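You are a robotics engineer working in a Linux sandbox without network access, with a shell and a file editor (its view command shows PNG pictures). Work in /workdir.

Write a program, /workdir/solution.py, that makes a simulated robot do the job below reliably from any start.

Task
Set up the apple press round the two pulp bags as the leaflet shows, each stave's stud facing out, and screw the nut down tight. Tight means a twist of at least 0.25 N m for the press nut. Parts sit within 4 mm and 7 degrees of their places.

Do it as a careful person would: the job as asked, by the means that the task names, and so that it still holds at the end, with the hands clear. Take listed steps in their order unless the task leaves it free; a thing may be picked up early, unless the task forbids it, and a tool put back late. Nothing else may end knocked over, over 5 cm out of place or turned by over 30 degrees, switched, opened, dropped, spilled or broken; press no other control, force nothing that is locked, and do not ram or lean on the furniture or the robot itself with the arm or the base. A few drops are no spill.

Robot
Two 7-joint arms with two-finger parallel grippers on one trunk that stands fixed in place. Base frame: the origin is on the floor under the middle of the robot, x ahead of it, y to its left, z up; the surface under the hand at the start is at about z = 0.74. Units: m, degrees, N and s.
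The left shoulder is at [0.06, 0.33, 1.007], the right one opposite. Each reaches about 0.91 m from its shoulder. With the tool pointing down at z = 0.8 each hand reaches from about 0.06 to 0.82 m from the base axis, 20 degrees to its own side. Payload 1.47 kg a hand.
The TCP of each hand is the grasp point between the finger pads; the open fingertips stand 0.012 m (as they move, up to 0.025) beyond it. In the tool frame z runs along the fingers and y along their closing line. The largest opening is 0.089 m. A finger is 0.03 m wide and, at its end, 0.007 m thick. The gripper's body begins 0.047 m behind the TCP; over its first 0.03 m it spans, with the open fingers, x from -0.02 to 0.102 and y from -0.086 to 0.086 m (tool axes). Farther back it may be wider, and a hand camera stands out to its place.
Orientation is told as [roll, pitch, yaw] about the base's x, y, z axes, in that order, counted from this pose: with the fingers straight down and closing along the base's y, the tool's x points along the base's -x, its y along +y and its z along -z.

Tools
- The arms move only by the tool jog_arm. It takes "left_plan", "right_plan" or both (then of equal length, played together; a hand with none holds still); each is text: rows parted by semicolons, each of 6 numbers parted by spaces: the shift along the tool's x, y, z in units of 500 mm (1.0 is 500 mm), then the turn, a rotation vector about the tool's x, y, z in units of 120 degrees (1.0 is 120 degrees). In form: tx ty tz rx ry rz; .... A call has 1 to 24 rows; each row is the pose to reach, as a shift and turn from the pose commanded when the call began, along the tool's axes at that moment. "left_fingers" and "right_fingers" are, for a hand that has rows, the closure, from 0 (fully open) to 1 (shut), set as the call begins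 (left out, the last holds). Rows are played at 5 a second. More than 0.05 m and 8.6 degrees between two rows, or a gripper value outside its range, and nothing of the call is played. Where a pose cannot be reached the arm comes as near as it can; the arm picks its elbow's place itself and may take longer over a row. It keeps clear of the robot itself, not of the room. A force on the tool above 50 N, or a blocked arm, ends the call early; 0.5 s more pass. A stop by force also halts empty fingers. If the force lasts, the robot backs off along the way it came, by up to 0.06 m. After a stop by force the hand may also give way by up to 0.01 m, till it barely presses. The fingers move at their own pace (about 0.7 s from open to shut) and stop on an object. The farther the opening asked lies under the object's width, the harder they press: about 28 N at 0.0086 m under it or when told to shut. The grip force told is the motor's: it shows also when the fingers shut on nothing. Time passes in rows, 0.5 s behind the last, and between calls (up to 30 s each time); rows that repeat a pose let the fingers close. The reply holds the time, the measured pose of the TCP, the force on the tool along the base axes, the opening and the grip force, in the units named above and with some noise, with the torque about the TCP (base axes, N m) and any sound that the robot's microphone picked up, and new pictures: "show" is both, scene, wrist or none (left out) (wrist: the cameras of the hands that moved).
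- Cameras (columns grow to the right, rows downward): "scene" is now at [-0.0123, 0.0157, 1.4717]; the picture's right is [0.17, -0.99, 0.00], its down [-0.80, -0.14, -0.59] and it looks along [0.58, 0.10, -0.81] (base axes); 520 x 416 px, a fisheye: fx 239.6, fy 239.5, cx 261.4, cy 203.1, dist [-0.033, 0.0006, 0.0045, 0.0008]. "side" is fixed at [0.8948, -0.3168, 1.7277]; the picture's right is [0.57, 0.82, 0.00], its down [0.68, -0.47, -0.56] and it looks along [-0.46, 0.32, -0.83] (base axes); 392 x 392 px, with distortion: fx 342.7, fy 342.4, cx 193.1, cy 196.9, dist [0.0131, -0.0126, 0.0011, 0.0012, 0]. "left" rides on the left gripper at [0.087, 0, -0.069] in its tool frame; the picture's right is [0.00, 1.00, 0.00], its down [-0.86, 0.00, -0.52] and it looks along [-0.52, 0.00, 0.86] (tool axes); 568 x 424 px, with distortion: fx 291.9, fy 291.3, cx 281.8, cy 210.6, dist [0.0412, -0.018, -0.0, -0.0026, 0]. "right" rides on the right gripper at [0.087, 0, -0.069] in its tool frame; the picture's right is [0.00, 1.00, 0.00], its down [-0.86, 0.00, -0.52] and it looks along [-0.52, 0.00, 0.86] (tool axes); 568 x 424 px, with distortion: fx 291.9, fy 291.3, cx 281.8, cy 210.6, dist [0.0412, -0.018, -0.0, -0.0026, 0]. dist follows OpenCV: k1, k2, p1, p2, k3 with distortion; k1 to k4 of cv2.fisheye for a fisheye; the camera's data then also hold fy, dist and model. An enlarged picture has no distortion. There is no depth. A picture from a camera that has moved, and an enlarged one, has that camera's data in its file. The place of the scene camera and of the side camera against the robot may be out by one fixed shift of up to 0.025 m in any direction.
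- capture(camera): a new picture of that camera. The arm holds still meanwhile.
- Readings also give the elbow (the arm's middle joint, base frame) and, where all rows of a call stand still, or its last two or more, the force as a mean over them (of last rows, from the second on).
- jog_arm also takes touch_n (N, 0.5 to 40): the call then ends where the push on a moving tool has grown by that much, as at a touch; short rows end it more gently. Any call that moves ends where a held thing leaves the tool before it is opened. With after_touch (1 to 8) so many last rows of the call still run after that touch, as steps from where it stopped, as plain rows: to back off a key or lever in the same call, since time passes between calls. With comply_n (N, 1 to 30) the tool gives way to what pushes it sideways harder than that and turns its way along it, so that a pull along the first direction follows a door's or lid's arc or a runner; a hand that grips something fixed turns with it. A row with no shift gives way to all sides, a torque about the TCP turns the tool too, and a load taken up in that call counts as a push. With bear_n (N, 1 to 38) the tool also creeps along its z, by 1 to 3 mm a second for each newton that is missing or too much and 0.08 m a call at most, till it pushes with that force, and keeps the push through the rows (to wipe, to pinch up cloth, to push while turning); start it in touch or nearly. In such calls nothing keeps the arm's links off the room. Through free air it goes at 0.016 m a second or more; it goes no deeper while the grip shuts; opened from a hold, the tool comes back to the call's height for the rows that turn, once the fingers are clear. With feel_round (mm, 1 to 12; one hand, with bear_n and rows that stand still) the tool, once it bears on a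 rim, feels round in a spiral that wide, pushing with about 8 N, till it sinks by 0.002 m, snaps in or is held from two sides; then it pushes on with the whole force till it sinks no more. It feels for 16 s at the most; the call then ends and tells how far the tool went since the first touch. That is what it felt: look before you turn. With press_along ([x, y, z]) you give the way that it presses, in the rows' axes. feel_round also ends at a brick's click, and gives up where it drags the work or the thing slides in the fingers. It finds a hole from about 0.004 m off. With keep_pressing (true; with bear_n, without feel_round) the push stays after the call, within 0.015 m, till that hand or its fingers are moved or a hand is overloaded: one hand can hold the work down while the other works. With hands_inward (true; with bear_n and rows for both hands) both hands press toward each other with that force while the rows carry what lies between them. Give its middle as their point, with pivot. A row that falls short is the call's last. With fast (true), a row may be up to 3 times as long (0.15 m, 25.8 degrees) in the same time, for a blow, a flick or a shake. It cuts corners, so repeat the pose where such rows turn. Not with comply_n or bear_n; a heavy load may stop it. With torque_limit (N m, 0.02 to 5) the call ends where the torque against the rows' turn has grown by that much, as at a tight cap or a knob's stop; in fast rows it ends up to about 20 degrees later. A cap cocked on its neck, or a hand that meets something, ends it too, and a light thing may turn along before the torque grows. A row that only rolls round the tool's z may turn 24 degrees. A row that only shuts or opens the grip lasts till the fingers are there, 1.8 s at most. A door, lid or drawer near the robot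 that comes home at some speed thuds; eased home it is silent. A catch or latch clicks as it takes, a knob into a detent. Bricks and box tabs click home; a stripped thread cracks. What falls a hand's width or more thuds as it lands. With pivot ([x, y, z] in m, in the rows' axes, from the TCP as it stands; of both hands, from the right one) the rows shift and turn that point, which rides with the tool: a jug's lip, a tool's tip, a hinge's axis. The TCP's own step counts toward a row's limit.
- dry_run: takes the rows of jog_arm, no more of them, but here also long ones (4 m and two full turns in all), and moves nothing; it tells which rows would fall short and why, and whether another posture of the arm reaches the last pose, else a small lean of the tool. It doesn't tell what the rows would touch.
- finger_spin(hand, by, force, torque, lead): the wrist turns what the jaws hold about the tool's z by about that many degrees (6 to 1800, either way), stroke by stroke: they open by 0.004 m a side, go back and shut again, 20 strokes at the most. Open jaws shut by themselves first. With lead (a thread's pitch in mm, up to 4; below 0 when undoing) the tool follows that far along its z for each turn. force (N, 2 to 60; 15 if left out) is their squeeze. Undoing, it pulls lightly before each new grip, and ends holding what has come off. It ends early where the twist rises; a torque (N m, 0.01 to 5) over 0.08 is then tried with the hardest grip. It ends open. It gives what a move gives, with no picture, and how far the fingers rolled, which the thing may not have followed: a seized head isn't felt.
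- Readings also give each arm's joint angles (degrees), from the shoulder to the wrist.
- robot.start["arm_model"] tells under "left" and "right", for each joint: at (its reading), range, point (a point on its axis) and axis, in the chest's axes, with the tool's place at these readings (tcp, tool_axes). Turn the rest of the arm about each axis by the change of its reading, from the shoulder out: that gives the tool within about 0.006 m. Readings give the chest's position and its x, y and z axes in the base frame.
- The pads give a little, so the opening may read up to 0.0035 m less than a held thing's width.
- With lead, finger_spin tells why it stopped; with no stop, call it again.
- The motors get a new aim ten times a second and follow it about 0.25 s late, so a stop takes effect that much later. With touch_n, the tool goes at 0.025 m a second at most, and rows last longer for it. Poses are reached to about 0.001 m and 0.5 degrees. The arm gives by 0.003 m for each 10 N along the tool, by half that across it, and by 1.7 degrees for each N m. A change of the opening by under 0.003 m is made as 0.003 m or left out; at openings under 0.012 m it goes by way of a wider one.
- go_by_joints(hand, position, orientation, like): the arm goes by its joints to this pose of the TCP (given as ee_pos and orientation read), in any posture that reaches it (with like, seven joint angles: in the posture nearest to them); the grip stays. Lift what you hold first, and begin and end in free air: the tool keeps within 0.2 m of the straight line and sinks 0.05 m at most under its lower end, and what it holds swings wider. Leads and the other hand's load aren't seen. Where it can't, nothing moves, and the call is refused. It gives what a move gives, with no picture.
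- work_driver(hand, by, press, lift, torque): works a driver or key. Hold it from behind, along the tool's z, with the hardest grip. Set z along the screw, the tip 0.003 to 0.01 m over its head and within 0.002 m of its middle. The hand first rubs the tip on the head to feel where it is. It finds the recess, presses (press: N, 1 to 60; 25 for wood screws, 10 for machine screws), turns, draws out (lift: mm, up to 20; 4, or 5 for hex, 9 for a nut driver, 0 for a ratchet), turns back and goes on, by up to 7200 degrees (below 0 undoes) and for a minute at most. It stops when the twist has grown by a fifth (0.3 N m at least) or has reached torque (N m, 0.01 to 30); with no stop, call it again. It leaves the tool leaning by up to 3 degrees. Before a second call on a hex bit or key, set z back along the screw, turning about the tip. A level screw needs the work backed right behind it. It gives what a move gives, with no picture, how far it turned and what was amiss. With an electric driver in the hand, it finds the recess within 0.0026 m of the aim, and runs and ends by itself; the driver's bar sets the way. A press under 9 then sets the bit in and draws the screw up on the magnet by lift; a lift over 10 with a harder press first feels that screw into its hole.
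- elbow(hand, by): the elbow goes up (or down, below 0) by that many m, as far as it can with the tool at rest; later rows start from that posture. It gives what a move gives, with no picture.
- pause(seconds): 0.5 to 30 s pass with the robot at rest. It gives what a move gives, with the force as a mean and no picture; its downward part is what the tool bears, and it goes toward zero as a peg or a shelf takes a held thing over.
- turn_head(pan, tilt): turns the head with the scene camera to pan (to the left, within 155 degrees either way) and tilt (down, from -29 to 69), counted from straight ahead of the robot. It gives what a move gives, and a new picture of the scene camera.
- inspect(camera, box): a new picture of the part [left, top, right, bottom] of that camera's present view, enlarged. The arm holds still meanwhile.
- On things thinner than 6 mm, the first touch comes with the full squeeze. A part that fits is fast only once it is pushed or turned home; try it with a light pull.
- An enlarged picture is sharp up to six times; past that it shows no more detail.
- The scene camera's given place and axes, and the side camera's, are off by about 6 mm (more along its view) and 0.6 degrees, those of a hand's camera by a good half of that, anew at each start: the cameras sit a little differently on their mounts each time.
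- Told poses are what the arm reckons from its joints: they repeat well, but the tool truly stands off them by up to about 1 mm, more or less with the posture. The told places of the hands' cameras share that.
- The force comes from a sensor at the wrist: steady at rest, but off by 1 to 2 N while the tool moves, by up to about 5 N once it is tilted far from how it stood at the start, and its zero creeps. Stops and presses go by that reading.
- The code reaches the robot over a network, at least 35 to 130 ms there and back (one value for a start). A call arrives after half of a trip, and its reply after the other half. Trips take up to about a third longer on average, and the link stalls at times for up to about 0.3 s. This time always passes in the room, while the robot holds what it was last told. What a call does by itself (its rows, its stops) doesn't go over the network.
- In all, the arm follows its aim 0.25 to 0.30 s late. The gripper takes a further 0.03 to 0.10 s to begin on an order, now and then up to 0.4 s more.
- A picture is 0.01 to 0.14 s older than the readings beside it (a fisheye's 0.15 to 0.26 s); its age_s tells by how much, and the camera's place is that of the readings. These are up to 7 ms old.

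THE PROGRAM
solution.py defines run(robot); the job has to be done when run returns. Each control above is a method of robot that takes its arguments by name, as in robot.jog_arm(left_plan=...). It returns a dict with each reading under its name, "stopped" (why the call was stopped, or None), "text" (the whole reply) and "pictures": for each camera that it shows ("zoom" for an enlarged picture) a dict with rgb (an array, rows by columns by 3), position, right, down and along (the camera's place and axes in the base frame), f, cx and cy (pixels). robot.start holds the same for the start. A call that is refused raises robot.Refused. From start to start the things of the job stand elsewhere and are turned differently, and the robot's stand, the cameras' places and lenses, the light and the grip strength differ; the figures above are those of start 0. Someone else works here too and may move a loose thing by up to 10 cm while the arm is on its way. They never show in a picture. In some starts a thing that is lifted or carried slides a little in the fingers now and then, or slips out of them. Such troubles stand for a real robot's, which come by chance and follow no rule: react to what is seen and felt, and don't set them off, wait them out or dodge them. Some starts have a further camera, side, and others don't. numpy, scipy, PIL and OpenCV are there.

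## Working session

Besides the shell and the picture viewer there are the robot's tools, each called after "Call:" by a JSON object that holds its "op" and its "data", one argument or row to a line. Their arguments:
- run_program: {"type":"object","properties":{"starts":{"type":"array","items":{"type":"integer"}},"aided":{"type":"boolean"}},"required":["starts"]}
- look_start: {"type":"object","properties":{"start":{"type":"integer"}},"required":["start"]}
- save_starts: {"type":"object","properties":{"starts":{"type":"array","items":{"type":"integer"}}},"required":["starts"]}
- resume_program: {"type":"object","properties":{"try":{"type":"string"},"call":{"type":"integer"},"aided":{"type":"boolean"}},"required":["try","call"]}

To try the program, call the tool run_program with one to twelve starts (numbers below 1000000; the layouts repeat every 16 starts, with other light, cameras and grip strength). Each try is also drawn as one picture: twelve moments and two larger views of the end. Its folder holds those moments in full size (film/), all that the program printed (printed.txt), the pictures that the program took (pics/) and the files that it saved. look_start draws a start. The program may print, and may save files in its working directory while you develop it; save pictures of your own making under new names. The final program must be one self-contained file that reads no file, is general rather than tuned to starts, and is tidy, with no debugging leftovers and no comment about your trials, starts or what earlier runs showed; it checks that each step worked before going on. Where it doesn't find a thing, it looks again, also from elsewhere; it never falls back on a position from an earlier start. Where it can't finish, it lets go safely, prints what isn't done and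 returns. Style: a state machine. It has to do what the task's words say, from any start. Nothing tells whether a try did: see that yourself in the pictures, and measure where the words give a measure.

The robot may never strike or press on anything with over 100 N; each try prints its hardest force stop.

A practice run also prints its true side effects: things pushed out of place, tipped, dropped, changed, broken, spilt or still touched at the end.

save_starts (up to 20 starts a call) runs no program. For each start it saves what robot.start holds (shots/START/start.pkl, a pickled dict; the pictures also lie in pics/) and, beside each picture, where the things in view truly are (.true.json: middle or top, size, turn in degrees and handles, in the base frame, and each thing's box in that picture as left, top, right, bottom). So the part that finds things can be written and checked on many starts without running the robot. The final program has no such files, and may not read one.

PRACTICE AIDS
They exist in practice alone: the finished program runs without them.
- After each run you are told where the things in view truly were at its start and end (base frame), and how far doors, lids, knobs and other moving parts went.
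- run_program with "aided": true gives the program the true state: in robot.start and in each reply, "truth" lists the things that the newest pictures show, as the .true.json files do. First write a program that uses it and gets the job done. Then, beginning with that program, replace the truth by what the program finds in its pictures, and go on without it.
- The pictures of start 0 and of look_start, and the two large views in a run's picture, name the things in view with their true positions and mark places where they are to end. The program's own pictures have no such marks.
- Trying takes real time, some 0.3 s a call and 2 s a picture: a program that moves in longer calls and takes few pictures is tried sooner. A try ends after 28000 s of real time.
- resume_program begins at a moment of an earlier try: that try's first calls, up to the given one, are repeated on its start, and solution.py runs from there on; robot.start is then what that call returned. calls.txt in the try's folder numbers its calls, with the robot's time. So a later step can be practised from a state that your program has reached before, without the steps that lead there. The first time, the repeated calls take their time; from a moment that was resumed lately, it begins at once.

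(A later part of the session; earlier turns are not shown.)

```bash
cd /workdir && cat src/a_geometry.py src/b_models.py
```

```text
"""Sets up the apple press: bags, ten staves, hoop, half plates, bridge, washer and nut.

Parts are found by colour in the hand cameras' pictures and measured by fitting the edges of their
models. Lying staves are passed from hand to hand to stand them up. Lengths are in metres, angles
in degrees unless named otherwise, and poses are 4 x 4 matrices in the base frame.
"""
import collections
import contextlib
import enum
import functools
import itertools

import cv2
import numpy as np
from scipy import ndimage
from scipy.spatial import ConvexHull
from scipy.spatial.transform import Rotation

MM = 0.001
X, Y, Z = np.eye(3)
TABLE = 0.74
EVEN_STEPS = 1.2207440846 ** -np.arange(1, 4)


# ---------------------------------------------------------------- poses

def turn(axis, degrees):
    """Pose that turns about an axis through the origin."""
    return pose(Rotation.from_rotvec(np.radians(degrees) * np.asarray(axis, float)).as_matrix())


def pose(axes=np.eye(3), origin=(0, 0, 0)):
    T = np.eye(4)
    T[:3, :3], T[:3, 3] = axes, origin
    return T


def shift(*by):
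    return pose(origin=np.ravel(by))


def frame(origin, y, z):
    """Pose with the given z axis and a y axis as near to y as can be."""
    z = unit(z)
    x = unit(np.cross(y, z))
    return pose(np.column_stack([x, np.cross(z, x), z]), origin)


def twist(x):
    """Pose from a shift and a rotation vector in radians."""
    return pose(Rotation.from_rotvec(x[3:]).as_matrix(), x[:3])


def untwist(T):
    return np.concatenate([T[:3, 3], Rotation.from_matrix(T[:3, :3]).as_rotvec()])


def inverse(T):
    return pose(T[:3, :3].T, -T[:3, :3].T @ T[:3, 3])


def place(T, points):
    return np.asarray(points) @ T[:3, :3].T + T[:3, 3]


def unit(v):
    v = np.asarray(v, float)
    return v / np.maximum(np.linalg.norm(v, axis=-1, keepdims=True), 1e-12)


def apart(A, B):
    """Distance and angle between two poses."""
    x = untwist(inverse(A) @ B)
    return np.linalg.norm(x[:3]), np.degrees(np.linalg.norm(x[3:]))


def heading(T):
    return np.degrees(np.arctan2(T[1, 0], T[0, 0]))


def raised(T, by):
    return shift(0, 0, by) @ T


def backed(tool, by):
    return tool @ shift(0, 0, -by)


def on_table(x, y, yaw, height=0.0):
    return shift(x, y, TABLE + height) @ turn(Z, yaw)


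# ---------------------------------------------------------------- shapes (given in millimetres)

def rectangle(x0, x1, y0, y1):
    return np.array([(x0, y0), (x1, y0), (x1, y1), (x0, y1)], float)


def circle(radius, corners=32, first=0.0):
    a = np.radians(first + np.arange(corners) * 360 / corners)
    return radius * np.column_stack([np.cos(a), np.sin(a)])


def level(outline, z):
    return np.column_stack([outline, np.full(len(outline), z)])


def prism(outline, z0, z1):
    return np.vstack([level(outline, z0), level(outline, z1)])


def box(x0, x1, y0, y1, z0, z1):
    return prism(rectangle(x0, x1, y0, y1), z0, z1)


def ring(inner, outer, z0, z1, pieces):
    """A ring as convex pieces."""
    a, b = circle(inner, pieces), circle(outer, pieces)
    return [prism(np.array([a[k - 1], b[k - 1], b[k], a[k]]), z0, z1) for k in range(pieces)]


def spaced(a, b, step):
    """Points evenly spread inside a line."""
    n = max(1, round(np.linalg.norm(b - a) / step))
    return a + (np.arange(n)[:, None] + 0.5) / n * (b - a)


def hull_edges(corners):
    """The edges of a convex solid: both ends, and the normals of the two faces that meet."""
    hull = ConvexHull(corners)
    for i, (triangle, beside) in enumerate(zip(hull.simplices, hull.neighbors)):
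        for k, j in enumerate(beside):
            n, m = hull.equations[i, :3], hull.equations[j, :3]
            if i < j and n @ m < 0.9999:
                yield corners[triangle[k - 1]], corners[triangle[k - 2]], n, m


def rim_edges(outline, z, hole=False):
    """The edges round a level top face, or round a hole in it."""
    corners = level(outline, z)
    for a, b in zip(corners, np.roll(corners, -1, 0)):
        yield a, b, Z, unit(np.cross(b - a, Z)) * (-1 if hole else 1)


class Solids:
    """A union of convex solids, held as their faces' planes."""

    def __init__(self, pieces):
        self.pieces = [np.asarray(p) * MM for p in pieces]
        self.corners = np.vstack(self.pieces)
        self.low, self.high = self.corners.min(0), self.corners.max(0)
        self.middle = (self.low + self.high) / 2
        self.radius = np.linalg.norm(self.corners - self.middle, axis=1).max()
        planes = [np.unique(ConvexHull(p).equations.round(6) + 0.0, axis=0) for p in self.pieces]
        self.planes = np.vstack(planes)
        self.first = np.cumsum([0] + [len(p) for p in planes[:-1]])

    def distance(self, points):
        """How far points lie outside, at the least; below zero inside."""
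        d = points @ self.planes[:, :3].T + self.planes[:, 3]
        return np.maximum.reduceat(d, self.first, axis=-1).min(-1)

    def hides(self, eye, points, shrink=0.4 * MM):
        """Which points the solids hide from the eye."""
        at_eye = self.planes[:, :3] @ eye + self.planes[:, 3] + shrink
        rate = (points - eye) @ self.planes[:, :3].T
        t = -at_eye / np.where(abs(rate) < 1e-12, 1e-12, rate)
        enter = np.maximum.reduceat(np.where(rate <= -1e-12, t, 0), self.first, axis=1)
        leave = np.minimum.reduceat(np.where(rate > -1e-12, t, 1), self.first, axis=1)
        return (np.maximum(enter, 0) < np.minimum(leave, 1)).any(1)

    def skin(self):
        """Points on the solids' edges and corners."""
        lines = [spaced(a, b, 5 * MM) for p in self.pieces for a, b, _, _ in hull_edges(p)]
        return np.vstack([self.corners] + lines)

    def scatter(self, count, beyond=0.0):
        """Points spread evenly through the solids' bounding box."""
        shares = (0.5 + np.arange(count)[:, None] * EVEN_STEPS) % 1
        return self.low - beyond + shares * (self.high - self.low + 2 * beyond)

    def core(self):
        """Some points inside the solids."""
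        points = self.scatter(5000)
        return points[self.distance(points) < -0.5 * MM][:48]

    def nearest(self, points, within):
        """The least distance of any of the points, where it is under `within`."""
        near = ((points > self.low - within) & (points < self.high + within)).all(1)
        return min(within, self.distance(points[near]).min()) if near.any() else within


class Shape(Solids):
    """A part's solids, with points along the edges that a picture can show."""

    def __init__(self, pieces, edges, step=4.0):
        super().__init__(pieces)
        rows = [(p * MM, unit(b - a), n, m) for a, b, n, m in edges for p in spaced(a, b, step)]
        self.points, self.tangents, self.normals, self.others = map(np.array, zip(*rows))
        self.sharp = (self.normals * self.others).sum(1) < 0.5


def gap(solids, T, others, within):
    """The room between solids at the pose T and other (solids, pose) pairs, up to `within`."""
    middle, back = place(T, solids.middle), inverse(T)
    for other, U in others:
        if np.linalg.norm(place(U, other.middle) - middle) < solids.radius + other.radius + within:
            across = back @ U
            corners = place(across, other.corners)
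            if (corners.max(0) > solids.low - within).all() and (corners.min(0) < solids.high + within).all():
                within = solids.nearest(place(across, other.skin), within)
                within = other.nearest(place(inverse(across), solids.skin), within)
    return within


def turned(points, degrees):
    """Points turned about the z axis."""
    n = points.shape[1]
    return points @ turn(Z, degrees)[:n, :n].T


def segment(flat, depth, half_chord, corners=11):
    """Outline of the piece of a disc that lies beyond x = flat."""
    radius = (half_chord ** 2 + depth ** 2) / (2 * depth)
    a = np.linspace(-1, 1, corners) * np.arcsin(half_chord / radius)
    return radius * np.column_stack([np.cos(a), np.sin(a)]) + [flat + depth - radius, 0]


def rounded(x, y, radius):
    """Outline of a rectangle with round corners."""
    quarter = circle(radius, 12)[:4] + [x - radius, y - radius]
    return np.vstack([quarter, quarter[::-1] * [-1, 1], -quarter, quarter[::-1] * [1, -1]])


def joined(*lists):
    return [item for items in lists for item in items]


def plain(*pieces, also=(), step=4.0):
    """A shape that shows all the edges of its pieces."""
    return Shape(pieces, joined(*map(hull_edges, pieces), also), step)


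# The press stands on the table with its spout towards -x. The other parts have z up as they are
# to sit on it, and the spindle as their z axis; a stave has its stud towards x and z.
SOCKET_ANGLES = 18 + 36 * np.arange(10)
SOCKET_RADIUS, PRESS_FLOOR = 62 * MM, 36 * MM
STAVE_HALF, STUD = 56 * MM, np.array([8, 0, 26]) * MM


def press_shape():
    corner = 1 / np.cos(np.radians(18))
    edges = joined(
        *[rim_edges(turned(rectangle(56.7, 67.4, -15.3, 15.3), a), 52, hole=True) for a in SOCKET_ANGLES],
        rim_edges(circle(71.2 * corner, 10), 52), rim_edges(circle(53.3 * corner, 10), 52, hole=True),
        rim_edges(circle(102.3, 48), 54), rim_edges(circle(98.1, 48), 54, hole=True),
        list(rim_edges(rectangle(-48, 48, -6, 6), 44))[::2], rim_edges(circle(4.1, 12), 208))
    spindle = np.vstack([prism(circle(7, 12), 30, 203), level(circle(4.1, 12), 208)])
    feet = [prism(circle(12, 6) + spot, 0, 30) for spot in rectangle(-57, 57, -57, 57)]
    return Shape([spindle, prism(circle(102, 24), 29, 36), box(-127, -100, -15, 15, 30, 47), *feet,
                  *ring(99, 102.3, 36, 54, 24), *ring(53.3 * corner, 71.2 * corner, 36, 52, 10)], edges)


def stave_shape():
    board = np.vstack([box(-5, 5, -15, 15, -53, 53), box(-3.5, 3.5, -13.5, 13.5, -56, 56)])
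    stud = prism(circle(3.5, 8), 5, 11)[:, [2, 0, 1]] + [0, 0, 26]
    return Shape([board, stud], hull_edges(board), 3), Solids([board])


def hoop_shape():
    ears = [box(-9, 9, 73, 100.5, 2, 13), box(-9, 9, -100.5, -73, 2, 13)]
    edges = joined(rim_edges(circle(73.6, 96), 15.1), rim_edges(circle(70, 96), 15.1, hole=True),
                   [(a, b, -n, -m) for a, b, n, m in rim_edges(circle(73.6, 96), 0, hole=True)],
                   [(a, b, -n, -m) for a, b, n, m in rim_edges(circle(70.6, 96), 0)], *map(hull_edges, ears))
    return Shape(ring(70.6, 73.6, 0, 15.1, 24) + ears, edges)


def tray_shape():
    outer, inner = rounded(83, 70, 16), rounded(79, 66, 12)
    wall = [prism(np.array([inner[k - 1], outer[k - 1], outer[k], inner[k]]), 0, 13.5) for k in range(16)]
    return Shape([prism(outer, 0, 4), *wall], rim_edges(rounded(81, 68, 16), 13.5))


def leaflet_shape():
    """A sheet that leans back on its stand."""
    sheet = np.array([(0, -211, 4), (0, 211, 4), (152, 211, 275), (152, -211, 275)])
    edges = [(a, b, unit([-271, 0, 152]), unit((a + b) / 2 - sheet.mean(0)))
             for a, b in zip(sheet, np.roll(sheet, -1, 0))]
    return Shape([np.vstack([sheet, level(rectangle(0, 190, -211, 211), 0)])], edges, 8)


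PRESS, (STAVE, BOARD), HOOP, TRAY = press_shape(), stave_shape(), hoop_shape(), tray_shape()
SPOUT = plain(box(-126, -112, -12, 12, 32, 44))
BAG = plain(np.vstack([prism(segment(11, 37, 46.5), 0, 80), level(segment(11, 39, 49.5), 40)]))
PLATE = plain(prism(segment(9, 45, 53.2), 0, 12), box(19, 41, -34, 34, 12, 42), step=3)
BRIDGE = plain(box(-20, 20, -50, 50, 0, 24), also=rim_edges(circle(8, 16), 24, hole=True), step=3)
WASHER = plain(prism(circle(18, 32), 0, 10), also=rim_edges(circle(7.6, 16), 10, hole=True))
NUT = plain(prism(circle(15, 24), 0, 20.5), *(box(-4.6, 4.6, y * 13, y * 28.2, 6.2, 24.6) for y in (1, -1)),
            also=rim_edges(circle(7.4, 16), 20.5, hole=True), step=3)
RACK = plain(box(-14, 14, -125, 125, 8, 28), box(-24, 24, -125, 125, 0, 8), also=joined(
    *[rim_edges(rectangle(-5.5, 5.5, y - 19, y + 19), 28, hole=True) for y in range(-96, 97, 48)]))
LEAFLET = leaflet_shape()


# ---------------------------------------------------------------- the gripper, in the tool frame

FULL_OPENING = 88.9 * MM


def fingertip(opening):
    """How far the fingertips stand beyond the TCP; the fingers swing on links."""
    return np.sqrt((55 * MM) ** 2 - (opening / 2 - 9 * MM) ** 2) - 30 * MM


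def finger_pieces(millimetres):
    y, tip = millimetres / 2, fingertip(millimetres * MM) / MM
    bend = [np.interp(millimetres, (0, 17, 41, 89), at) for at in ((54, 62, 71, 87), (-39, -41, -46, -66))]
    links = np.array([(y + 14, tip - 40), bend, (50, bend[1] - 20), (12, -50), (y + 2, tip - 39)])
    one = [box(-15, 15, y, y + 6.7, tip - 39, tip), box(-9, 9, y + 6, y + 14, tip - 45, tip - 9),
           prism(links, -9, 9)[:, [2, 0, 1]]]
    return one + [piece * [1, -1, 1] for piece in one]


@functools.cache
def fingers(millimetres):
    return Solids(finger_pieces(millimetres))


@functools.cache
def gripper(millimetres):
    body = np.vstack([box(-20, 24, -52, 52, -60, -47), box(-37, 37, -45, 45, -150, -140)])
    camera = np.vstack([box(75, 110, -13, 13, -100, -65), box(30, 40, -6, 6, -128, -115)])
    return Solids(finger_pieces(millimetres) + [body, camera, box(-55, -25, -17, 17, -120, -80),
                                                prism(circle(52, 8), -290, -150)])


def whole_mm(length):
    return int(round(length / MM))


def fingertip_shape():
    """The open fingertips' outline as the hand's own camera sees it."""
    ends = [((-15.1, 44.9, -22), (-15.1, 44.9, 7)), ((-11, 44.9, 11), (11, 44.9, 11)),
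            ((15.3, 47.4, 10.2), (15.3, 51.1, 10.2)), ((15.3, 52.15, -2), (15.3, 52.15, 7.2))]
    edges = [(*np.multiply(pair, [1, side, 1]), X, Z) for pair in ends for side in (1, -1)]
    return Shape(finger_pieces(89), edges, 2.5)


FINGERTIPS = fingertip_shape()
```

```bash
cd /workdir && cat src/e_kinds.py src/f_bench.py
```

```text
# ---------------------------------------------------------------- the kinds of things

class Grasp:
    """A way to hold a part, from where the fingertips' middle goes (millimetres, in the part's frame).

    The fingers may stop short of that by up to `short`; `cost` tells how much other grasps are preferred.
    As they shut, they turn the part by `roll` about its z axis.
    """

    def __init__(self, tip, closing, way, width, short, cost, roll):
        self.width, self.short, self.cost, self.roll = width * MM, short * MM, cost, turn(Z, roll)
        self.pose = self.roll @ frame(np.multiply(tip, MM), closing, way) @ shift(0, 0, -fingertip(self.width))


def grasps(tip, closing, way, width, lean=0, short=0, cost=0.0, roll=0):
    """A grasp that leans about its closing line, with the hand either way round."""
    way = turn(closing, lean)[:3, :3] @ way
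    return [Grasp(tip, side * closing, way, width, short, cost + abs(lean) / 60, roll) for side in (1, -1)]


def stave_grasps():
    """By the faces at the top end, as a stave is set in; the same at the bottom end; and all other ways."""
    setting, reverse = (
        joined(*[grasps((0, side * aside, end * (56 - depth)), X, -end * Z, 10, side * end * lean,
                        cost=abs(lean - 21) / 40)
                 for side in (1, -1) for lean, depth, aside in ((21, 18, 4), (28, 17, 6), (16, 16, 0), (36, 11, 6))])
        for end in (1, -1))
    for grasp in setting + reverse:
        seen_end_on = inverse(grasp.pose)[0, 3] < 0
        grasp.cost += 1.2 * seen_end_on
    flat = joined(*[grasps((face * (6.5 - abs(lean) / 5), 0, z), Y, face * X, 30, lean, 6, abs(z + 4) / 25)
                    for face in (1, -1) for z in (-4, 4, -12, 12, -22, 22, -34, 34, -46, 46)
                    for lean in (0, 14, -14, 28, -28) if abs(z) < 40 or face * lean * z <= 0])
    on_edge = joined(*[grasps((0, edge * 8, z), X, edge * Y, 10, lean, 6, 0.3)
                       for edge in (1, -1) for z in (-4, -22, -40) for lean in (0, 25, -25)])
    steep = joined(*[grasps((0, 0, z), Y, face * X, 30, lean, 0, 0.2 + abs(z + 8) / 25)
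                     for face in (1, -1) for z in (-8, -24, -40, 30) for lean in (45, -45, 65, -65)])
    askew = joined(*[grasps((face * (4 - abs(lean) / 5), 0, z), Y, face * X, 30, lean, 3, 1 + abs(z + 4) / 25, roll)
                     for face in (1, -1) for z in (-4, 14, -22, 36, -40)
                     for lean in (0, 14, -14) for roll in (14, -14)])
    return setting, reverse, flat + on_edge + steep + askew


def bag_grasps():
    return joined(*[grasps((30, side * aside, 56), X, -Z, 38, -side * lean, cost=(aside - 24) / 10)
                    for side in (1, -1) for aside in (24, 26) for lean in (10, 22)])


def hoop_grasps():
    """By an ear, as near to the ring as can be: the hoop's weight all but turns it in the fingers."""
    return joined(*[grasps((0, side * out, 1.5 + abs(lean) / 4), X, -Z, 18, lean, 2, abs(lean) / 15)
                    for side in (1, -1) for lean, out in ((0, 89.3), (15, 91), (-15, 91))])


def plate_grasps():
    return joined(*[grasps((x, 0, z), Y, -Z, 68, lean, cost=cost) for x, z, lean, cost in (
        (19, 27, 12, 0), (19, 30, 0, 0.3), (16, 30, 12, 0.4), (17, 31, 24, 0.4), (17, 33, -12, 0.8))])


def bridge_grasps():
    return joined(*[grasps((0, y, 7 + abs(lean) / 5), X, -Z, 40, lean, 6, abs(y) / 30)
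                    for y in (0, 20, -20, 36, -36) for lean in (0, 20, -20)])


def corner_grasps(closings, width, short):
    """With the fingers' corners, the hand leaning well aside: to get a small part out from beside the press."""
    return joined(*[grasps(1.3 * Z + 15 * np.sign(lean) * place(turn(closing, lean), np.cross(Z, closing)),
                           closing, -Z, width, lean, short, 1)
                    for closing in closings for lean in (25, -25, 40, -40, 55, -55)])


def turns(step, span=360):
    return [turn(Z, a) for a in range(0, span, step)]


class Kind:
    """What all parts of one kind have in common.

    `rests` are the ways they may lie, `sure` is the quality of a fit that leaves no doubt, and
    `lookalikes` are small changes of pose that a fit may have missed. `seats` lists their places on the
    press, each in all its turns. A part is lined up at `entry` from its seat, in its own frame, and then
    goes straight down, held by one of the `setting` grasps; on its way it is measured at the `halts`
    over the entry. `slack` is the room to leave at each open finger, and `stances` are the ways to put
    a part down. A part that stops less than `leeway` over its seat slips in by itself, and the fingers
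    need no room for the last `drop` of the way. It is carried at `speed` at the most.
    """

    def __init__(self, name, shape, count, colour, rests, sure=0.6, lookalikes=(), seats=(), entry=(0, 0, 0),
                 setting=(), other=(), slack=(4.5, 3, 2), stances=(np.eye(4),), leeway=4, drop=0, halts=(0,),
                 speed=np.inf):
        self.name, self.shape, self.count, self.colour, self.rests = name, shape, count, colour, rests
        self.sure, self.lookalikes, self.seats, self.entry = sure, lookalikes, seats, np.multiply(entry, MM)
        self.setting, self.grasps, self.slack = setting, [*setting, *other], np.multiply(slack, MM)
        self.stances, self.leeway, self.drop = stances, leeway * MM, drop * MM
        self.halts, self.speed = np.multiply(halts, MM), speed


def seats_at(height, *groups):
    return [[raised(T, height * MM) for T in group] for group in groups]


STAVE_RESTS = [Rest(BOARD, 180, 7.5, turn(Y, 90), height * MM) for height in (3, 16)] + [
    Rest(BOARD, 360, 7.5 if slope < 40 else 15, turn(Y, 90 - slope), 2 * MM) for slope in (10, 20, 32, 48, 70)] + [
    Rest(BOARD, 180, 15), Rest(BOARD, 180, 7.5, turn(X, 90))]
STAVE_ROLLS = [shift(x * MM, 0, 0) for x in (-9, 9)] + [turn(Z, a) for a in (-25, 25, 90)]
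STAVE_TWINS = [np.eye(4), turn(X, 180), turn(Y, 180), turn(Z, 180)]
STAVE_TOPS, STAVE_BOTTOMS, STAVE_SIDES = stave_grasps()
HALVES = [turn(Z, 90)], [turn(Z, -90)]

BASES = Kind('press base', PRESS, 1, RED, (), lookalikes=turns(6, 36))
LEAFLETS = Kind('leaflet', LEAFLET, 1, WHITE, [Rest(LEAFLET, 90, 2, before=30 * MM)], 0.55,
                [shift(x * MM, y * MM, 0) for x in (-10, 0, 10) for y in (-45, -30, -15, 0, 15, 30, 45)])
RACKS = Kind('rack', RACK, 2, PALE + 0.6 * WOOD, [Rest(RACK, 180, 4, above=20 * MM)],
             lookalikes=[shift(0, y * MM, 0) for y in (-48, -20, -10, 10, 20, 48)]
             + [shift(x * MM, 0, 0) for x in (-16, -8, 8, 16)])
TRAYS = Kind('tray', TRAY, 1, WHITE, [Rest(TRAY, 180, 6, above=6 * MM)], 0.58,
             [turn(Z, 90)] + [shift(*by * MM, 0) for by in circle(10, 6)])
BAGS = Kind('bag', BAG, 2, PALE + 0.8 * WOOD, [Rest(BAG, 360, 8, height=2 * MM, above=68 * MM)], 0.5,
            [shift(-8 * MM, 0, 0), shift(8 * MM, 0, 0), shift(58 * MM, 0, 0) @ turn(Z, 180)]
            + [turn(Z, a) for a in (-36, -24, -12, 12, 24, 36)],
            seats_at(36, *HALVES), (12, 0, 26), bag_grasps(), slack=(6, 4))
STAVES = Kind('stave', STAVE, 10, WOOD, STAVE_RESTS, 0.62,
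              [shift(0, 0, z * MM) for z in (-18, -9, 9, 18)],
              seats_at(92, *[[turn(Z, a) @ shift(SOCKET_RADIUS, 0, 0)] for a in SOCKET_ANGLES]), (22, 0, 28),
              STAVE_TOPS, STAVE_BOTTOMS + STAVE_SIDES, stances=[turn(Y, a) for a in range(0, 360, 90)], leeway=11)
HOOPS = Kind('hoop', HOOP, 1, GREY, [Rest(HOOP, 180, 6)], 0.55, turns(10, 180), seats_at(123, turns(180)),
             (0, 0, 45), hoop_grasps(), leeway=8, halts=(90, 0), speed=0.06)
PLATES = Kind('half plate', PLATE, 2, WOOD, [Rest(PLATE, 360, 10)], 0.6, [shift(60 * MM, 0, 0) @ turn(Z, 180)],
              seats_at(116, *HALVES), (14, 0, 42), plate_grasps())
BRIDGES = Kind('bridge', BRIDGE, 1, PALE + 0.5 * WOOD, [Rest(BRIDGE, 180, 7.5)], 0.6, (),
               seats_at(158, turns(180)), (0, 0, 62), bridge_grasps())
WASHERS = Kind('washer', WASHER, 1, WHITE, [Rest(WASHER, 1, 1)], 0.55, (), seats_at(182, turns(30)), (0, 0, 38),
               joined(*[grasps((0, 0, 1.3), T[:3, 0], -Z, 36, short=2) for T in turns(20, 180)]),
               corner_grasps([T[:3, 0] for T in turns(30, 180)], 36, 1), leeway=13, drop=6)
NUTS = Kind('nut', NUT, 1, RED, [Rest(NUT, 180, 12)], 0.55, turns(30, 180), seats_at(203, turns(30)),
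            (0, 0, 17), grasps((0, 0, 4), X, -Z, 30, short=6) + grasps((0, 0, 6), Y, -Z, 58, short=4, cost=1),
            corner_grasps([X], 30, 6) + corner_grasps([Y], 58, 2))
KINDS = BASES, LEAFLETS, RACKS, BAGS, TRAYS, BRIDGES, HOOPS, WASHERS, NUTS, PLATES, STAVES

# The leaflet's steps: a kind of part, and the seats to fill with it.
STEPS = [(BAGS, (0, 1)), (STAVES, range(5)), (STAVES, range(5, 10)), (HOOPS, (0,)), (PLATES, (0, 1)),
         (BRIDGES, (0,)), (WASHERS, (0,)), (NUTS, (0,))]


# ---------------------------------------------------------------- what is known of the bench

MARGINS = 0.12, 0.04, -0.08
NUDGES = level(np.vstack([circle(9, 6), circle(16, 6, 30)]), 0) * MM
BRASS = 0.38
STUD_PROBES = STUD + MM * np.vstack([level(circle(radius, 6), x)[:, [2, 0, 1]]
                                     for x in (-1.5, 0, 1.5, 2.5) for radius in (1, 2.4)])


class Setback(Exception):
    """A step did not work out."""


class Part:
    """A thing on the bench, in a hand or in its seat."""

    def __init__(self, kind, T):
        self.kind, self.shape, self.pose = kind, kind.shape, T
        self.seat, self.stud_seen = None, False

    @property
    def middle(self):
        return place(self.pose, self.shape.middle)

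    @property
    def body(self):
        return self.shape, self.pose


def overlaps(shape, T, others):
    """Whether a good bit of the shape would lie inside other things."""
    core = place(T, shape.core)
    return sum((other.distance(place(inverse(U), core)) < 0).sum() for other, U in others) > 0.1 * len(core)


def sunk_in(solids, T, others):
    """How deep solids would lie in the bench or in other things."""
    return -gap(solids, T, others, min(0, place(T, solids.corners)[:, 2].min() - TABLE))


def stud_mark(T, views, blockers):
    """How much like brass the spot for a stave's stud looks; not a number if it is out of sight."""
    marks = []
    for view in views:
        points = place(T, STUD_PROBES)
        points = points[view.shows(points, 3, [*blockers, (BOARD, T)])]
        if len(points) >= 12:
            red, yellow, _ = relative_tones(view, sample(view.smooth, view.project(points)[0][None]))
            marks.append(np.percentile(yellow - 1.2 * red, 60))
    return np.median(marks) if marks else np.nan


def find_stud(stave, views, blockers, resting=True):
    """Turns a stave's pose so that its stud is where the views show it, or else where it is likeliest.

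    A stave that rests on its stud has that end a little higher.
    """
    twins = np.array([stave.pose @ twin for twin in STAVE_TWINS])
    marks = np.array([stud_mark(T, views, blockers) for T in twins])
    odds = 4 * twins[:, 2, 2] - twins[:, 2, 0] if resting and not stave.stud_seen else np.array([3, 0, 1, 2])
    limit = np.fmax.reduce(marks - 0.2, initial=BRASS)
    best = np.argmax(odds + 20 * (marks > limit) - 20 * (marks < limit))
    stave.stud_seen = (marks > limit).sum() == 1 or (stave.stud_seen and best == 0)
    stave.pose = twins[best]


def has_slid(before, fit, view):
    """Whether a stave that is seen edge-on shows its ends or its stud elsewhere than they were taken to be."""
    foot = np.linalg.norm(place(fit.pose - before, -STAVE_HALF * Z))
    return foot > 3.5 * MM or fit.found[0] < 0.75 * fit.due[0] or stud_mark(fit.pose, [view], ()) < BRASS


class Bench:
    """The parts found so far."""

    def __init__(self):
        self.press = Part(BASES, on_table(0.5, 0, 0))
        self.parts, self.vacated = [self.press], []

    def of(self, kind):
        return [part for part in self.parts if part.kind is kind]

    def loose(self, kind):
        return [part for part in self.of(kind) if part.seat is None]

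    def seated(self, kind):
        return [part for part in self.of(kind) if part.seat is not None]

    def is_on_press(self, point):
        return np.linalg.norm((point - self.press.pose[:3, 3])[:2]) < 0.1 and point[2] > TABLE + PRESS_FLOOR

    def strays(self):
        """The parts that are on the press but not in a seat."""
        return [part for part in self.parts if part.seat is None and part.kind.grasps and self.is_on_press(part.middle)]

    def missing(self, kind):
        return kind.count - len(self.of(kind))

    def bodies(self, *spare):
        return [part.body for part in self.parts if part not in spare]

    def neighbours(self, parts):
        """The loose parts of other kinds that lie near any of these."""
        return [other for other in self.parts if other.seat is None and other.kind.grasps and other not in parts
                and gap(*other.body, [part.body for part in parts], 0.04) < 0.04]

    def move_press(self, T):
        """Takes a new pose for the press, and for all that sits on it."""
        change, self.press.pose = T @ inverse(self.press.pose), T
        for part in self.parts:
            if part.seat is not None:
                part.pose = change @ part.pose

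    def fit(self, kind, guesses, views, *spare):
        """The best fit of a resting part from any of the guesses, tried against its lookalikes.

        Height and tilt are fitted only where they are open, and from more than one view.
        """
        middle = place(guesses[0], kind.shape.middle)
        views = best_views(views, middle, 6) or views
        free = len(views) > 1 and (kind is STAVES or bool(kind.grasps) and self.is_on_press(middle))
        allowed = spread(8, 6, 6, 6, 10, 12) if free else spread(6, 6, 1, 0.3, 0.3, 8)
        lookalikes = [*kind.lookalikes, *(STAVE_ROLLS if free and kind is STAVES else ())]
        blockers, racks = self.bodies(*spare), [rack.body for rack in self.of(RACKS) if kind.grasps]

        def best(poses):
            fits = [Fit(kind.shape, T, views, allowed, (6, 4, 2.5, 1.5), blockers, own=free) for T in poses]
            for fit in fits:
                fit.cover = coverage(kind.shape, fit.pose, kind.colour, views, blockers, racks)
                if kind.grasps and fit.quality > 0.5 * kind.sure:
                    fit.cover *= np.clip(2 - sunk_in(kind.rests[0].shape, fit.pose, blockers) / (3.5 * MM), 0, 1)
            return favouring(fits[0], fits[1:], 0.05 * (len(views) == 1))
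        fit, merit = best(guesses), 0
        while lookalikes and fit.quality > 0.5 * kind.sure and fit.merit > merit + 0.05:
            fit, merit = best([fit.pose] + [fit.pose @ change for change in lookalikes]), fit.merit
        if kind is STAVES:
            fit.pose = raised(fit.pose, sunk_in(BOARD, fit.pose, ()))
        return fit

    def fit_on_spindle(self, nut, views):
        """The best fit of the nut at any height and turn on the spindle's thread."""
        guesses = [raised(self.press.pose, height * MM) @ T for height in (190, 196, 202) for T in turns(20, 180)]
        fits = [Fit(NUT, T, views, spread(2, 2, 3, 1, 1, 10), blockers=self.bodies(nut)) for T in guesses]
        fit = max(fits, key=lambda fit: fit.quality)
        fit.cover = coverage(NUT, fit.pose, RED, views, self.bodies(nut))
        return fit

    def search(self, kind, guesses, views, effort):
        """Adds what the views show of the missing parts of a kind. More effort tries more, and asks less."""
        fits = []
        for poses in guesses:
            taken = [(kind.shape, fit.pose) for fit in fits if fit.convinces(kind.sure + MARGINS[0])]
            if len(taken) < self.missing(kind) + 1 and not overlaps(kind.shape, poses[0], taken):
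                nudged = [shift(by) @ poses[0] for by in NUDGES[:6 * effort]]
                fits.append(self.fit(kind, poses[:4 + 4 * effort] + nudged, views))
        for fit in sorted(fits, key=lambda fit: -fit.merit):
            good = fit.convinces(kind.sure + MARGINS[effort])
            if good and self.missing(kind) and not overlaps(kind.shape, fit.pose, self.bodies()):
                self.parts.append(Part(kind, fit.pose))
                if kind is STAVES:
                    find_stud(self.parts[-1], views, self.bodies(self.parts[-1]))

    def find_press(self, views):
        """Looks for the press base where it was, then all over; its sockets leave ten turns, its spout tells which."""
        before = self.press.pose
        fit = self.fit(BASES, [before], views, self.press)
        if not fit.convinces(BASES.sure):
            space = Space(views, (0.25, -0.45), (0.85, 0.45), RED, ())
            bowl, round_it = np.vstack([circle(radius, 48) for radius in (80, 95)]), circle(110, 64)
            likeness = space.likeness(level(bowl, 45) * MM, level(round_it, 50) * MM)
            spot = space.low[:2] + CELL * np.array(np.unravel_index(likeness.argmax(), likeness.shape))
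            self.move_press(on_table(*spot, heading(before)))
            guesses = [on_table(*spot + by * MM, yaw) for by in (0, *circle(8, 6)) for yaw in (-12, 0, 12)]
            fit = self.fit(BASES, guesses, views, self.press)
        if not fit.convinces(0.45):
            self.move_press(before)
            raise Setback('the press base is not in sight')
        self.move_press(max((fit.pose @ T for T in turns(36)), key=lambda T: coverage(SPOUT, T, RED, views, ())))

    def press_as_shown(self, view, hands=()):
        """The press's pose as a near view shows it; None if that shows it to have been moved."""
        fit = press_fit(self.press.pose, view, self.bodies(self.press) + list(hands))
        if fit.quality > BASES.sure:
            return fit.pose
        return self.press.pose if fit.count < 60 else None

    def is_seated(self, part, views):
        """Whether the views show a part near enough to its seat. The thin hoop has to fit closely."""
        fit = Fit(part.shape, part.pose, views, spread(3, 3, 3, 3, 3, 5), blockers=self.bodies(part))
        return (fit.quality > part.kind.sure + (0.05 if part.kind is HOOPS else -0.1)
                and apart(fit.pose, part.pose)[1] < 5.5
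                and np.linalg.norm(place(fit.pose, part.shape.middle) - part.middle) < 3.5 * MM)

    def lean(self, stave, views):
        """How far the top of a seated stave stands out beyond its place; None if the views show it to be gone."""
        foot = shift(0, 0, -STAVE_HALF)
        fits = [Fit(STAVE, stave.pose @ foot @ turn(Y, angle) @ inverse(foot), views, spread(1, 1, 0.5, 0.5, 1, 1),
                    (2.5, 1.5, 1), self.bodies(stave)) for angle in (0, -3, -5, 3, 5)]
        fit = favouring(fits[0], fits[1:], 0.08)
        if fit.count > 40 and coverage(STAVE, fit.pose, WOOD, views, self.bodies(stave)) < 0.4:
            return None
        return place(inverse(stave.pose) @ fit.pose, STAVE_HALF * Z)[0]

    def refit(self, part, views, margin):
        """Measures a resting part again; tells whether it is still about where it was."""
        fit = self.fit(part.kind, [part.pose], views, part) if part.seat is None else self.fit_on_spindle(part, views)
        if not fit.convinces(part.kind.sure + margin):
            return False
        part.pose = fit.pose
        if part.kind is STAVES:
            find_stud(part, views, self.bodies(part))
        return True

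    def survey(self, views, low, high):
        """Measures the loose things that the views show again, and searches an area for those that are missing.

        Things that don't fit beyond doubt are searched for anew. What is only in the way is never forgotten.
        """
        def is_shown(part):
            outline = place(part.pose, part.shape.points[::5])
            return sum(view.shows(outline, 20, self.bodies(part)).mean() > 0.5 for view in views) >= 2
        doubtful = [part for part in self.parts if part.seat is None and part.kind is not BASES
                    and is_shown(part) and not self.refit(part, views, MARGINS[0])]
        self.parts = [part for part in self.parts if part not in doubtful]
        for effort, kind in itertools.product(range(len(MARGINS)), KINDS):
            if self.missing(kind):
                likely = Space(views, low, high, kind.colour, self.parts).guesses(kind.rests)
                guesses = [[part.pose] for part in doubtful if part.kind is kind]
                guesses += itertools.islice(likely, 2 * self.missing(kind) + 2 + 4 * effort)
                self.search(kind, guesses, views, effort)
        for part in doubtful:
            if not part.kind.grasps and self.missing(part.kind) and not overlaps(*part.body, self.bodies()):
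                self.parts.append(part)

    def spans(self, spots):
        """Which spots lie among the things that stand on the bench, and so on its top."""
        hull = ConvexHull([part.middle[:2] for part in self.parts] + self.vacated).equations
        return (spots @ hull[:, :2].T + hull[:, 2]).max(-1) < 0
```

```bash
cd /workdir && cat src/h_plans.py
```

```text
# ---------------------------------------------------------------- planning

# Each plan names the arm and the part, and the pose and posture in which the tool is to act.
Pick = collections.namedtuple('Pick', 'arm part tool posture way opening grasp')
Drag = collections.namedtuple('Drag', 'arm part tool posture way opening by')
Placing = collections.namedtuple('Placing', 'arm part tool posture opening seat place')
HandOver = collections.namedtuple('HandOver', 'arm part tool posture grasp taker_posture')

PASSING_SLACK, STAND_OFF = 7 * MM, 0.06
STROKE = [turn(Z, a) for a in range(0, 181, 20)]


def cheapest(options, work_out, enough=4):
    """The best cost and plan from options that each begin with what they cost at the least.

    `work_out` takes the rest of an option and gives what it adds to that cost with the plan, or None.
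    """
    best = np.inf, None
    for cost, *option in sorted(options, key=lambda option: option[0]):
        if cost >= best[0] or not enough:
            break
        if found := work_out(*option):
            best, enough = min(best, (cost + found[0], found[1]), key=lambda pair: pair[0]), enough - 1
    return best


@contextlib.contextmanager
def supposing(part, T):
    """Takes a part to be elsewhere for a while."""
    before, part.pose = part.pose, T
    try:
        yield
    finally:
        part.pose = before


def finger_room(part, grasp, things):
    """The tool's pose and the opening with the most room for a grasp, and the cost of what they lack."""
    def room(short, slack):
        tool = backed(part.pose @ grasp.pose, short)
        if place(tool, fingers(whole_mm(grasp.width)).corners)[:, 2].min() < TABLE + 0.8 * MM:
            return 0
        return min(Mover(grasp.width + 2 * by, things).room(tool, 4 * MM, 0) for by in (slack, 0))

    def work_out(short, slack):
        if (found := room(short, slack)) >= MM:
            return 0.25 * (4 - found / MM), (backed(part.pose @ grasp.pose, short), grasp.width + 2 * slack)
        return None
    slacks = part.kind.slack
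    if room(grasp.short, slacks[-1]) < MM:
        return np.inf, None
    return cheapest([((0.08 * short + 0.2 * (slacks[0] - slack)) / MM, short, slack)
                     for short in np.unique(np.linspace(0, grasp.short, 4)) for slack in slacks], work_out)


def can_pass(tool, width, grasp):
    """Whether a hand can come to a grasp while the other holds the part at `tool`, and that one can then leave."""
    hands = [(raised(tool, 2), width + 2 * PASSING_SLACK), (raised(grasp.pose, 2), grasp.width + 2 * PASSING_SLACK)]
    return all(Mover(opening, [(gripper(whole_mm(other_opening)), U)]).room(backed(T, by), 0.007) >= 0.007
               for by in np.linspace(0, STAND_OFF, 4) for (T, opening), (U, other_opening) in (hands, hands[::-1]))


class Planner:
    """Finds ways to take, pass and put down parts. Each method gives a cost and a plan, or infinity and None."""

    def __init__(self, bench, arms):
        self.bench, self.arms = bench, arms

    def reaches(self, arm, tools):
        """For each pose of the tool a posture and its cost, which is higher at and near where the arm has failed."""
        postures, costs = arm.chain.postures(tools, arm.joints)
        for T in arm.failed:
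            differences = abs(np.reshape(tools, (-1, 4, 4)) - T)
            distances, angles = differences[:, :3, 3].max(1), differences[:, :3, :3].max((1, 2))
            costs += 0.4 * (distances < 0.07) + 1.2 * ((distances < 0.012) & (angles < 0.2))
        return zip(postures, costs)

    def approach(self, arm, part, grasp, posture):
        """Works out a pick by one grasp: the way in for the open hand, and a way out with the part."""
        things = self.bench.bodies(part)
        cost, found = finger_room(part, grasp, things)
        if not found or not arm.links_are_free(posture):
            return None
        tool, opening = found
        if part.seat is not None and arm.trace([tool @ turned for turned in STROKE], posture) is None:
            return None
        way_in = arm.way_out(Mover(opening, things + [part.body]), tool, posture)
        load = [] if part.seat is not None else [(part.shape, inverse(tool) @ part.pose)]
        way_out = way_in and arm.way_out(Mover(grasp.width, things, load), tool, posture)
        if not way_out:
            return None
        cost += 0.2 * (len(way_in[0]) > 2) + 0.8 * (len(way_out[0]) > 2)
        return cost, Pick(arm, part, tool, way_in[1], way_in[0][::-1], opening, grasp)

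    def pick(self, parts, seats):
        """Taking one of the parts for one of the seats, or with no seats to lay it aside."""
        @functools.cache
        def seating_cost(arm, grasp):
            only = parts[0] if len(parts) == 1 else None
            return self.seating(arm, parts[0].kind, inverse(grasp.pose), grasp.width, seats, only)[0]

        def onward_cost(arm, part, grasp):
            if grasp in part.kind.setting and seating_cost(arm, grasp) < np.inf:
                return seating_cost(arm, grasp)
            if part.kind is STAVES:
                for taking in STAVE_TOPS:
                    if can_pass(grasp.pose, grasp.width, taking) and seating_cost(arm.other, taking) < np.inf:
                        return 1.2
                if any(can_pass(grasp.pose, grasp.width, taking) for taking in STAVE_BOTTOMS):
                    return 3
            return 8

        def work_out(arm, part, grasp, posture):
            found = self.approach(arm, part, grasp, posture)
            return found and (found[0] + (onward_cost(arm, part, grasp) if seats else 0), found[1])
        ways = [(part, grasp) for part in parts for grasp in part.kind.grasps
                if points_down(part.pose @ grasp.pose, 60)]
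        tools, options = [part.pose @ grasp.pose for part, grasp in ways], []
        for arm in self.arms if ways else ():
            for (part, grasp), tool, (posture, cost) in zip(ways, tools, self.reaches(arm, tools)):
                cost += grasp.cost + 1 + tool[2, 2] - 8 * (part.middle[2] - TABLE) - 0.3 * arm.other.is_home
                options.append((cost, arm, part, grasp, posture))
        return cheapest(options, work_out, 8)

    def seating(self, arm, kind, hold, width, seats, part):
        """Putting a part that an arm holds so into one of the seats."""
        things = self.bench.bodies(part)

        def work_out(seat, T, tool, posture):
            slacks = [(min(Mover(width + 2 * by, things).room(tool, 3 * MM) for by in (slack, 0)), slack)
                      for slack in (5 * MM, 4 * MM, 3 * MM)]
            room, slack = max(slacks, key=lambda pair: pair[0] + 0.4 * pair[1])
            path = [tool @ turned for turned in (STROKE if kind is NUTS else STROKE[:1])]
            if room < MM or not arm.links_are_free(posture) or arm.trace(path, posture) is None:
                return None
            over = tool @ hold @ shift(kind.entry) @ inverse(hold)
            way_in = arm.way_out(Mover(width, things, [(kind.shape, hold)]), over, posture)
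            opened = Mover(width + 2 * slack, things + [(kind.shape, tool @ hold)])
            if not way_in or not arm.way_out(opened, tool, posture):
                return None
            return 0.3 * (3 - room / MM), Placing(arm, part, tool, posture, width + 2 * slack, seat, T)
        strays = [stray.body for stray in self.bench.strays() if stray is not part]
        press, tilt = self.bench.press.pose, 15 if kind in (WASHERS, NUTS) else 45
        places = [(seat, T, raised(press @ T @ inverse(hold), kind.drop))
                  for seat in seats for T in kind.seats[seat] if gap(kind.shape, press @ T, strays, MM) > 0]
        places = [(seat, T, tool) for seat, T, tool in places if points_down(tool, tilt)]
        found = self.reaches(arm, [tool for _, _, tool in places]) if places else ()
        return cheapest([(cost + 0.25 * seats.index(seat), seat, T, tool, posture)
                         for (seat, T, tool), (posture, cost) in zip(places, found)], work_out, 3)

    def meeting_spots(self, arm):
        """Poses in the air beside the press for a part that has its top turned towards an arm."""
        middle = self.bench.press.pose[:3, 3]
        return [shift(middle + [-0.1, y, 0.21]) @ turn(Z, arm.sign * towards) @ turn(Y, lean) @ roll
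                for y in (0.19, -0.19) for towards in (60, 90, 120) for lean in (0, 25, 50, 75) for roll in turns(30)]

    def hand_over(self, giver, seats):
        """Passing a stave so that the other hand has it by its top end or, failing that, by its bottom end."""
        part, taker, held_at = giver.held, giver.other, inverse(giver.hold)
        things = self.bench.bodies(part)
        tops = [(grasp.cost + self.seating(taker, STAVES, inverse(grasp.pose), grasp.width, seats, part)[0], grasp)
                for grasp in STAVE_TOPS if can_pass(held_at, giver.width, grasp)]
        takings = sorted([pair for pair in tops if pair[0] < np.inf], key=lambda pair: pair[0])[:6]
        end = np.eye(4) if takings else turn(X, 180)
        if not takings:
            takings = [(grasp.cost, grasp) for grasp in STAVE_BOTTOMS if can_pass(held_at, giver.width, grasp)][:8]
        if not takings:
            return np.inf, None
        spots = [T @ end for T in self.meeting_spots(taker)] + [part.pose]
        gives = [(cost - 0.6 * giver.is_at(T @ held_at), T, posture)
                 for T, (posture, cost) in zip(spots, self.reaches(giver, [T @ held_at for T in spots]))]
        pairs = list(itertools.product(sorted(gives, key=lambda give: give[0])[:90], takings))
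        takes = self.reaches(taker, [T @ grasp.pose for (_, T, _), (_, grasp) in pairs])

        def work_out(T, posture, grasp, taker_posture):
            for arm, tool, joints in ((giver, T @ held_at, posture), (taker, T @ grasp.pose, taker_posture)):
                if not all(Mover(0.05, things, [(STAVE, inverse(tool) @ T)]).is_free(backed(tool, by))
                           for by in (0, STAND_OFF)) or arm.trace([backed(tool, STAND_OFF)], joints) is None:
                    return None
            if giver.links_are_free(posture, taker_posture) and taker.links_are_free(taker_posture, posture):
                return 0, HandOver(giver, part, T @ held_at, posture, grasp, taker_posture)
            return None
        options = [(give + taking + take, T, posture, grasp, taker_posture)
                   for ((give, T, posture), (taking, grasp)), (taker_posture, take) in zip(pairs, takes)]
        return cheapest(options, work_out)

    def free_spots(self, part):
        """The roomiest spots on the bench among the things, each some way from the others."""
        spots = np.mgrid[-0.3:0.3:0.02, -0.6:0.6:0.02].reshape(2, -1).T + self.bench.press.pose[:2, 3]
        spots = spots[self.bench.spans(spots)]
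        rooms = np.min([solids.distance(place(inverse(T), level(spots, TABLE + height)))
                        for solids, T in self.bench.bodies(part) for height in (0.005, 0.04)], 0)
        chosen = []
        for spot in spots[np.argsort(-rooms)]:
            if len(chosen) < 16 and all(np.linalg.norm(spot - other) > 0.05 for other in chosen):
                chosen.append(spot)
        return chosen

    def clearing(self, arm, seats):
        """Putting what an arm holds on a free spot from where it can go on to one of the seats.

        What can't be laid flat is put down as it hangs in the fingers.
        """
        part = arm.held
        things = self.bench.bodies(part)

        def work_out(T, tool, posture):
            opening = arm.width + 2 * part.kind.slack[0]
            room = Mover(opening, things, [(part.shape, arm.hold)]).room(tool, 0.03, 0)
            if room < 0.006 or Mover(opening, ()).room(tool, 0, TABLE - 0.01) < 0 or not arm.links_are_free(posture):
                return None
            with supposing(part, T):
                onward = min(self.pick([part], seats)[0], 12) if seats else 0
            return 60 * (0.03 - room) + onward, Placing(arm, part, tool, posture, opening, None, T)

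        def best(stances):
            places = [on_table(*spot, yaw) @ Rest(part.shape, 1, 1, stance).pose
                      for spot in self.free_spots(part) for stance in stances for yaw in range(0, 360, 30)]
            places = [T for T in places if points_down(T @ inverse(arm.hold), 55)]
            tools = [T @ inverse(arm.hold) for T in places]
            found = self.reaches(arm, tools) if tools else ()
            return cheapest([(cost + 1 + tool[2, 2], T, tool, posture)
                             for T, tool, (posture, cost) in zip(places, tools, found)], work_out, 8)
        flat = best(part.kind.stances)
        return flat if flat[1] else best([pose((DOWN @ arm.hold)[:3, :3])])

    def drag(self, parts, seats):
        """Drawing one of the parts, with shut fingers on its top, to where it can be taken."""
        def work_out(arm, part, tool, posture):
            things = self.bench.bodies(part)
            way_in = Mover(0, things).room(tool, 4 * MM, 0) >= 4 * MM and arm.way_out(Mover(0, things), tool, posture)
            if not way_in or not arm.links_are_free(posture):
                return None
            mover = Mover(0, things, [(part.shape, inverse(tool) @ part.pose)])

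            def leads_on(by):
                if mover.is_clear([*finely([tool, shift(by) @ tool]), tool], 3 * MM, 0, 0):
                    with supposing(part, shift(by) @ part.pose):
                        cost = self.pick([part], seats)[0]
                    return cost < np.inf and (cost, Drag(arm, part, tool, way_in[1], way_in[0][::-1], 0, by))
                return None
            ways = [way * length for way in level(circle(1, 16, heading(tool)), 0) for length in (0.02, 0.035, 0.05)]
            best = cheapest([(10 * np.linalg.norm(by) - 40 * mover.room(shift(by) @ tool, 0.025, 0), by)
                             for by in ways if self.bench.spans((part.middle + by)[:2]) or by[:2] @ (
                                 self.bench.press.pose[:2, 3] - part.middle[:2]) > 0], leads_on, 2)
            return best[1] and best
        low = [part for part in parts if np.ptp(place(part.pose, part.shape.corners)[:, 2]) < 0.045]
        tops = [(part, grasp, next(T for T in (raised(part.pose @ grasp.pose, h) for h in np.arange(0, 0.2, 0.002))
                                   if Mover(0, [part.body]).room(T, MM, 0) >= MM))
                for part in low for grasp in part.kind.grasps if points_down(part.pose @ grasp.pose, 18)]
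        tools = [tool for _, _, tool in tops]
        options = [(cost + grasp.cost, arm, part, tool, posture) for arm in (self.arms if tops else ())
                   for (part, grasp, tool), (posture, cost) in zip(tops, self.reaches(arm, tools))]
        return cheapest(options, work_out, 2)
```

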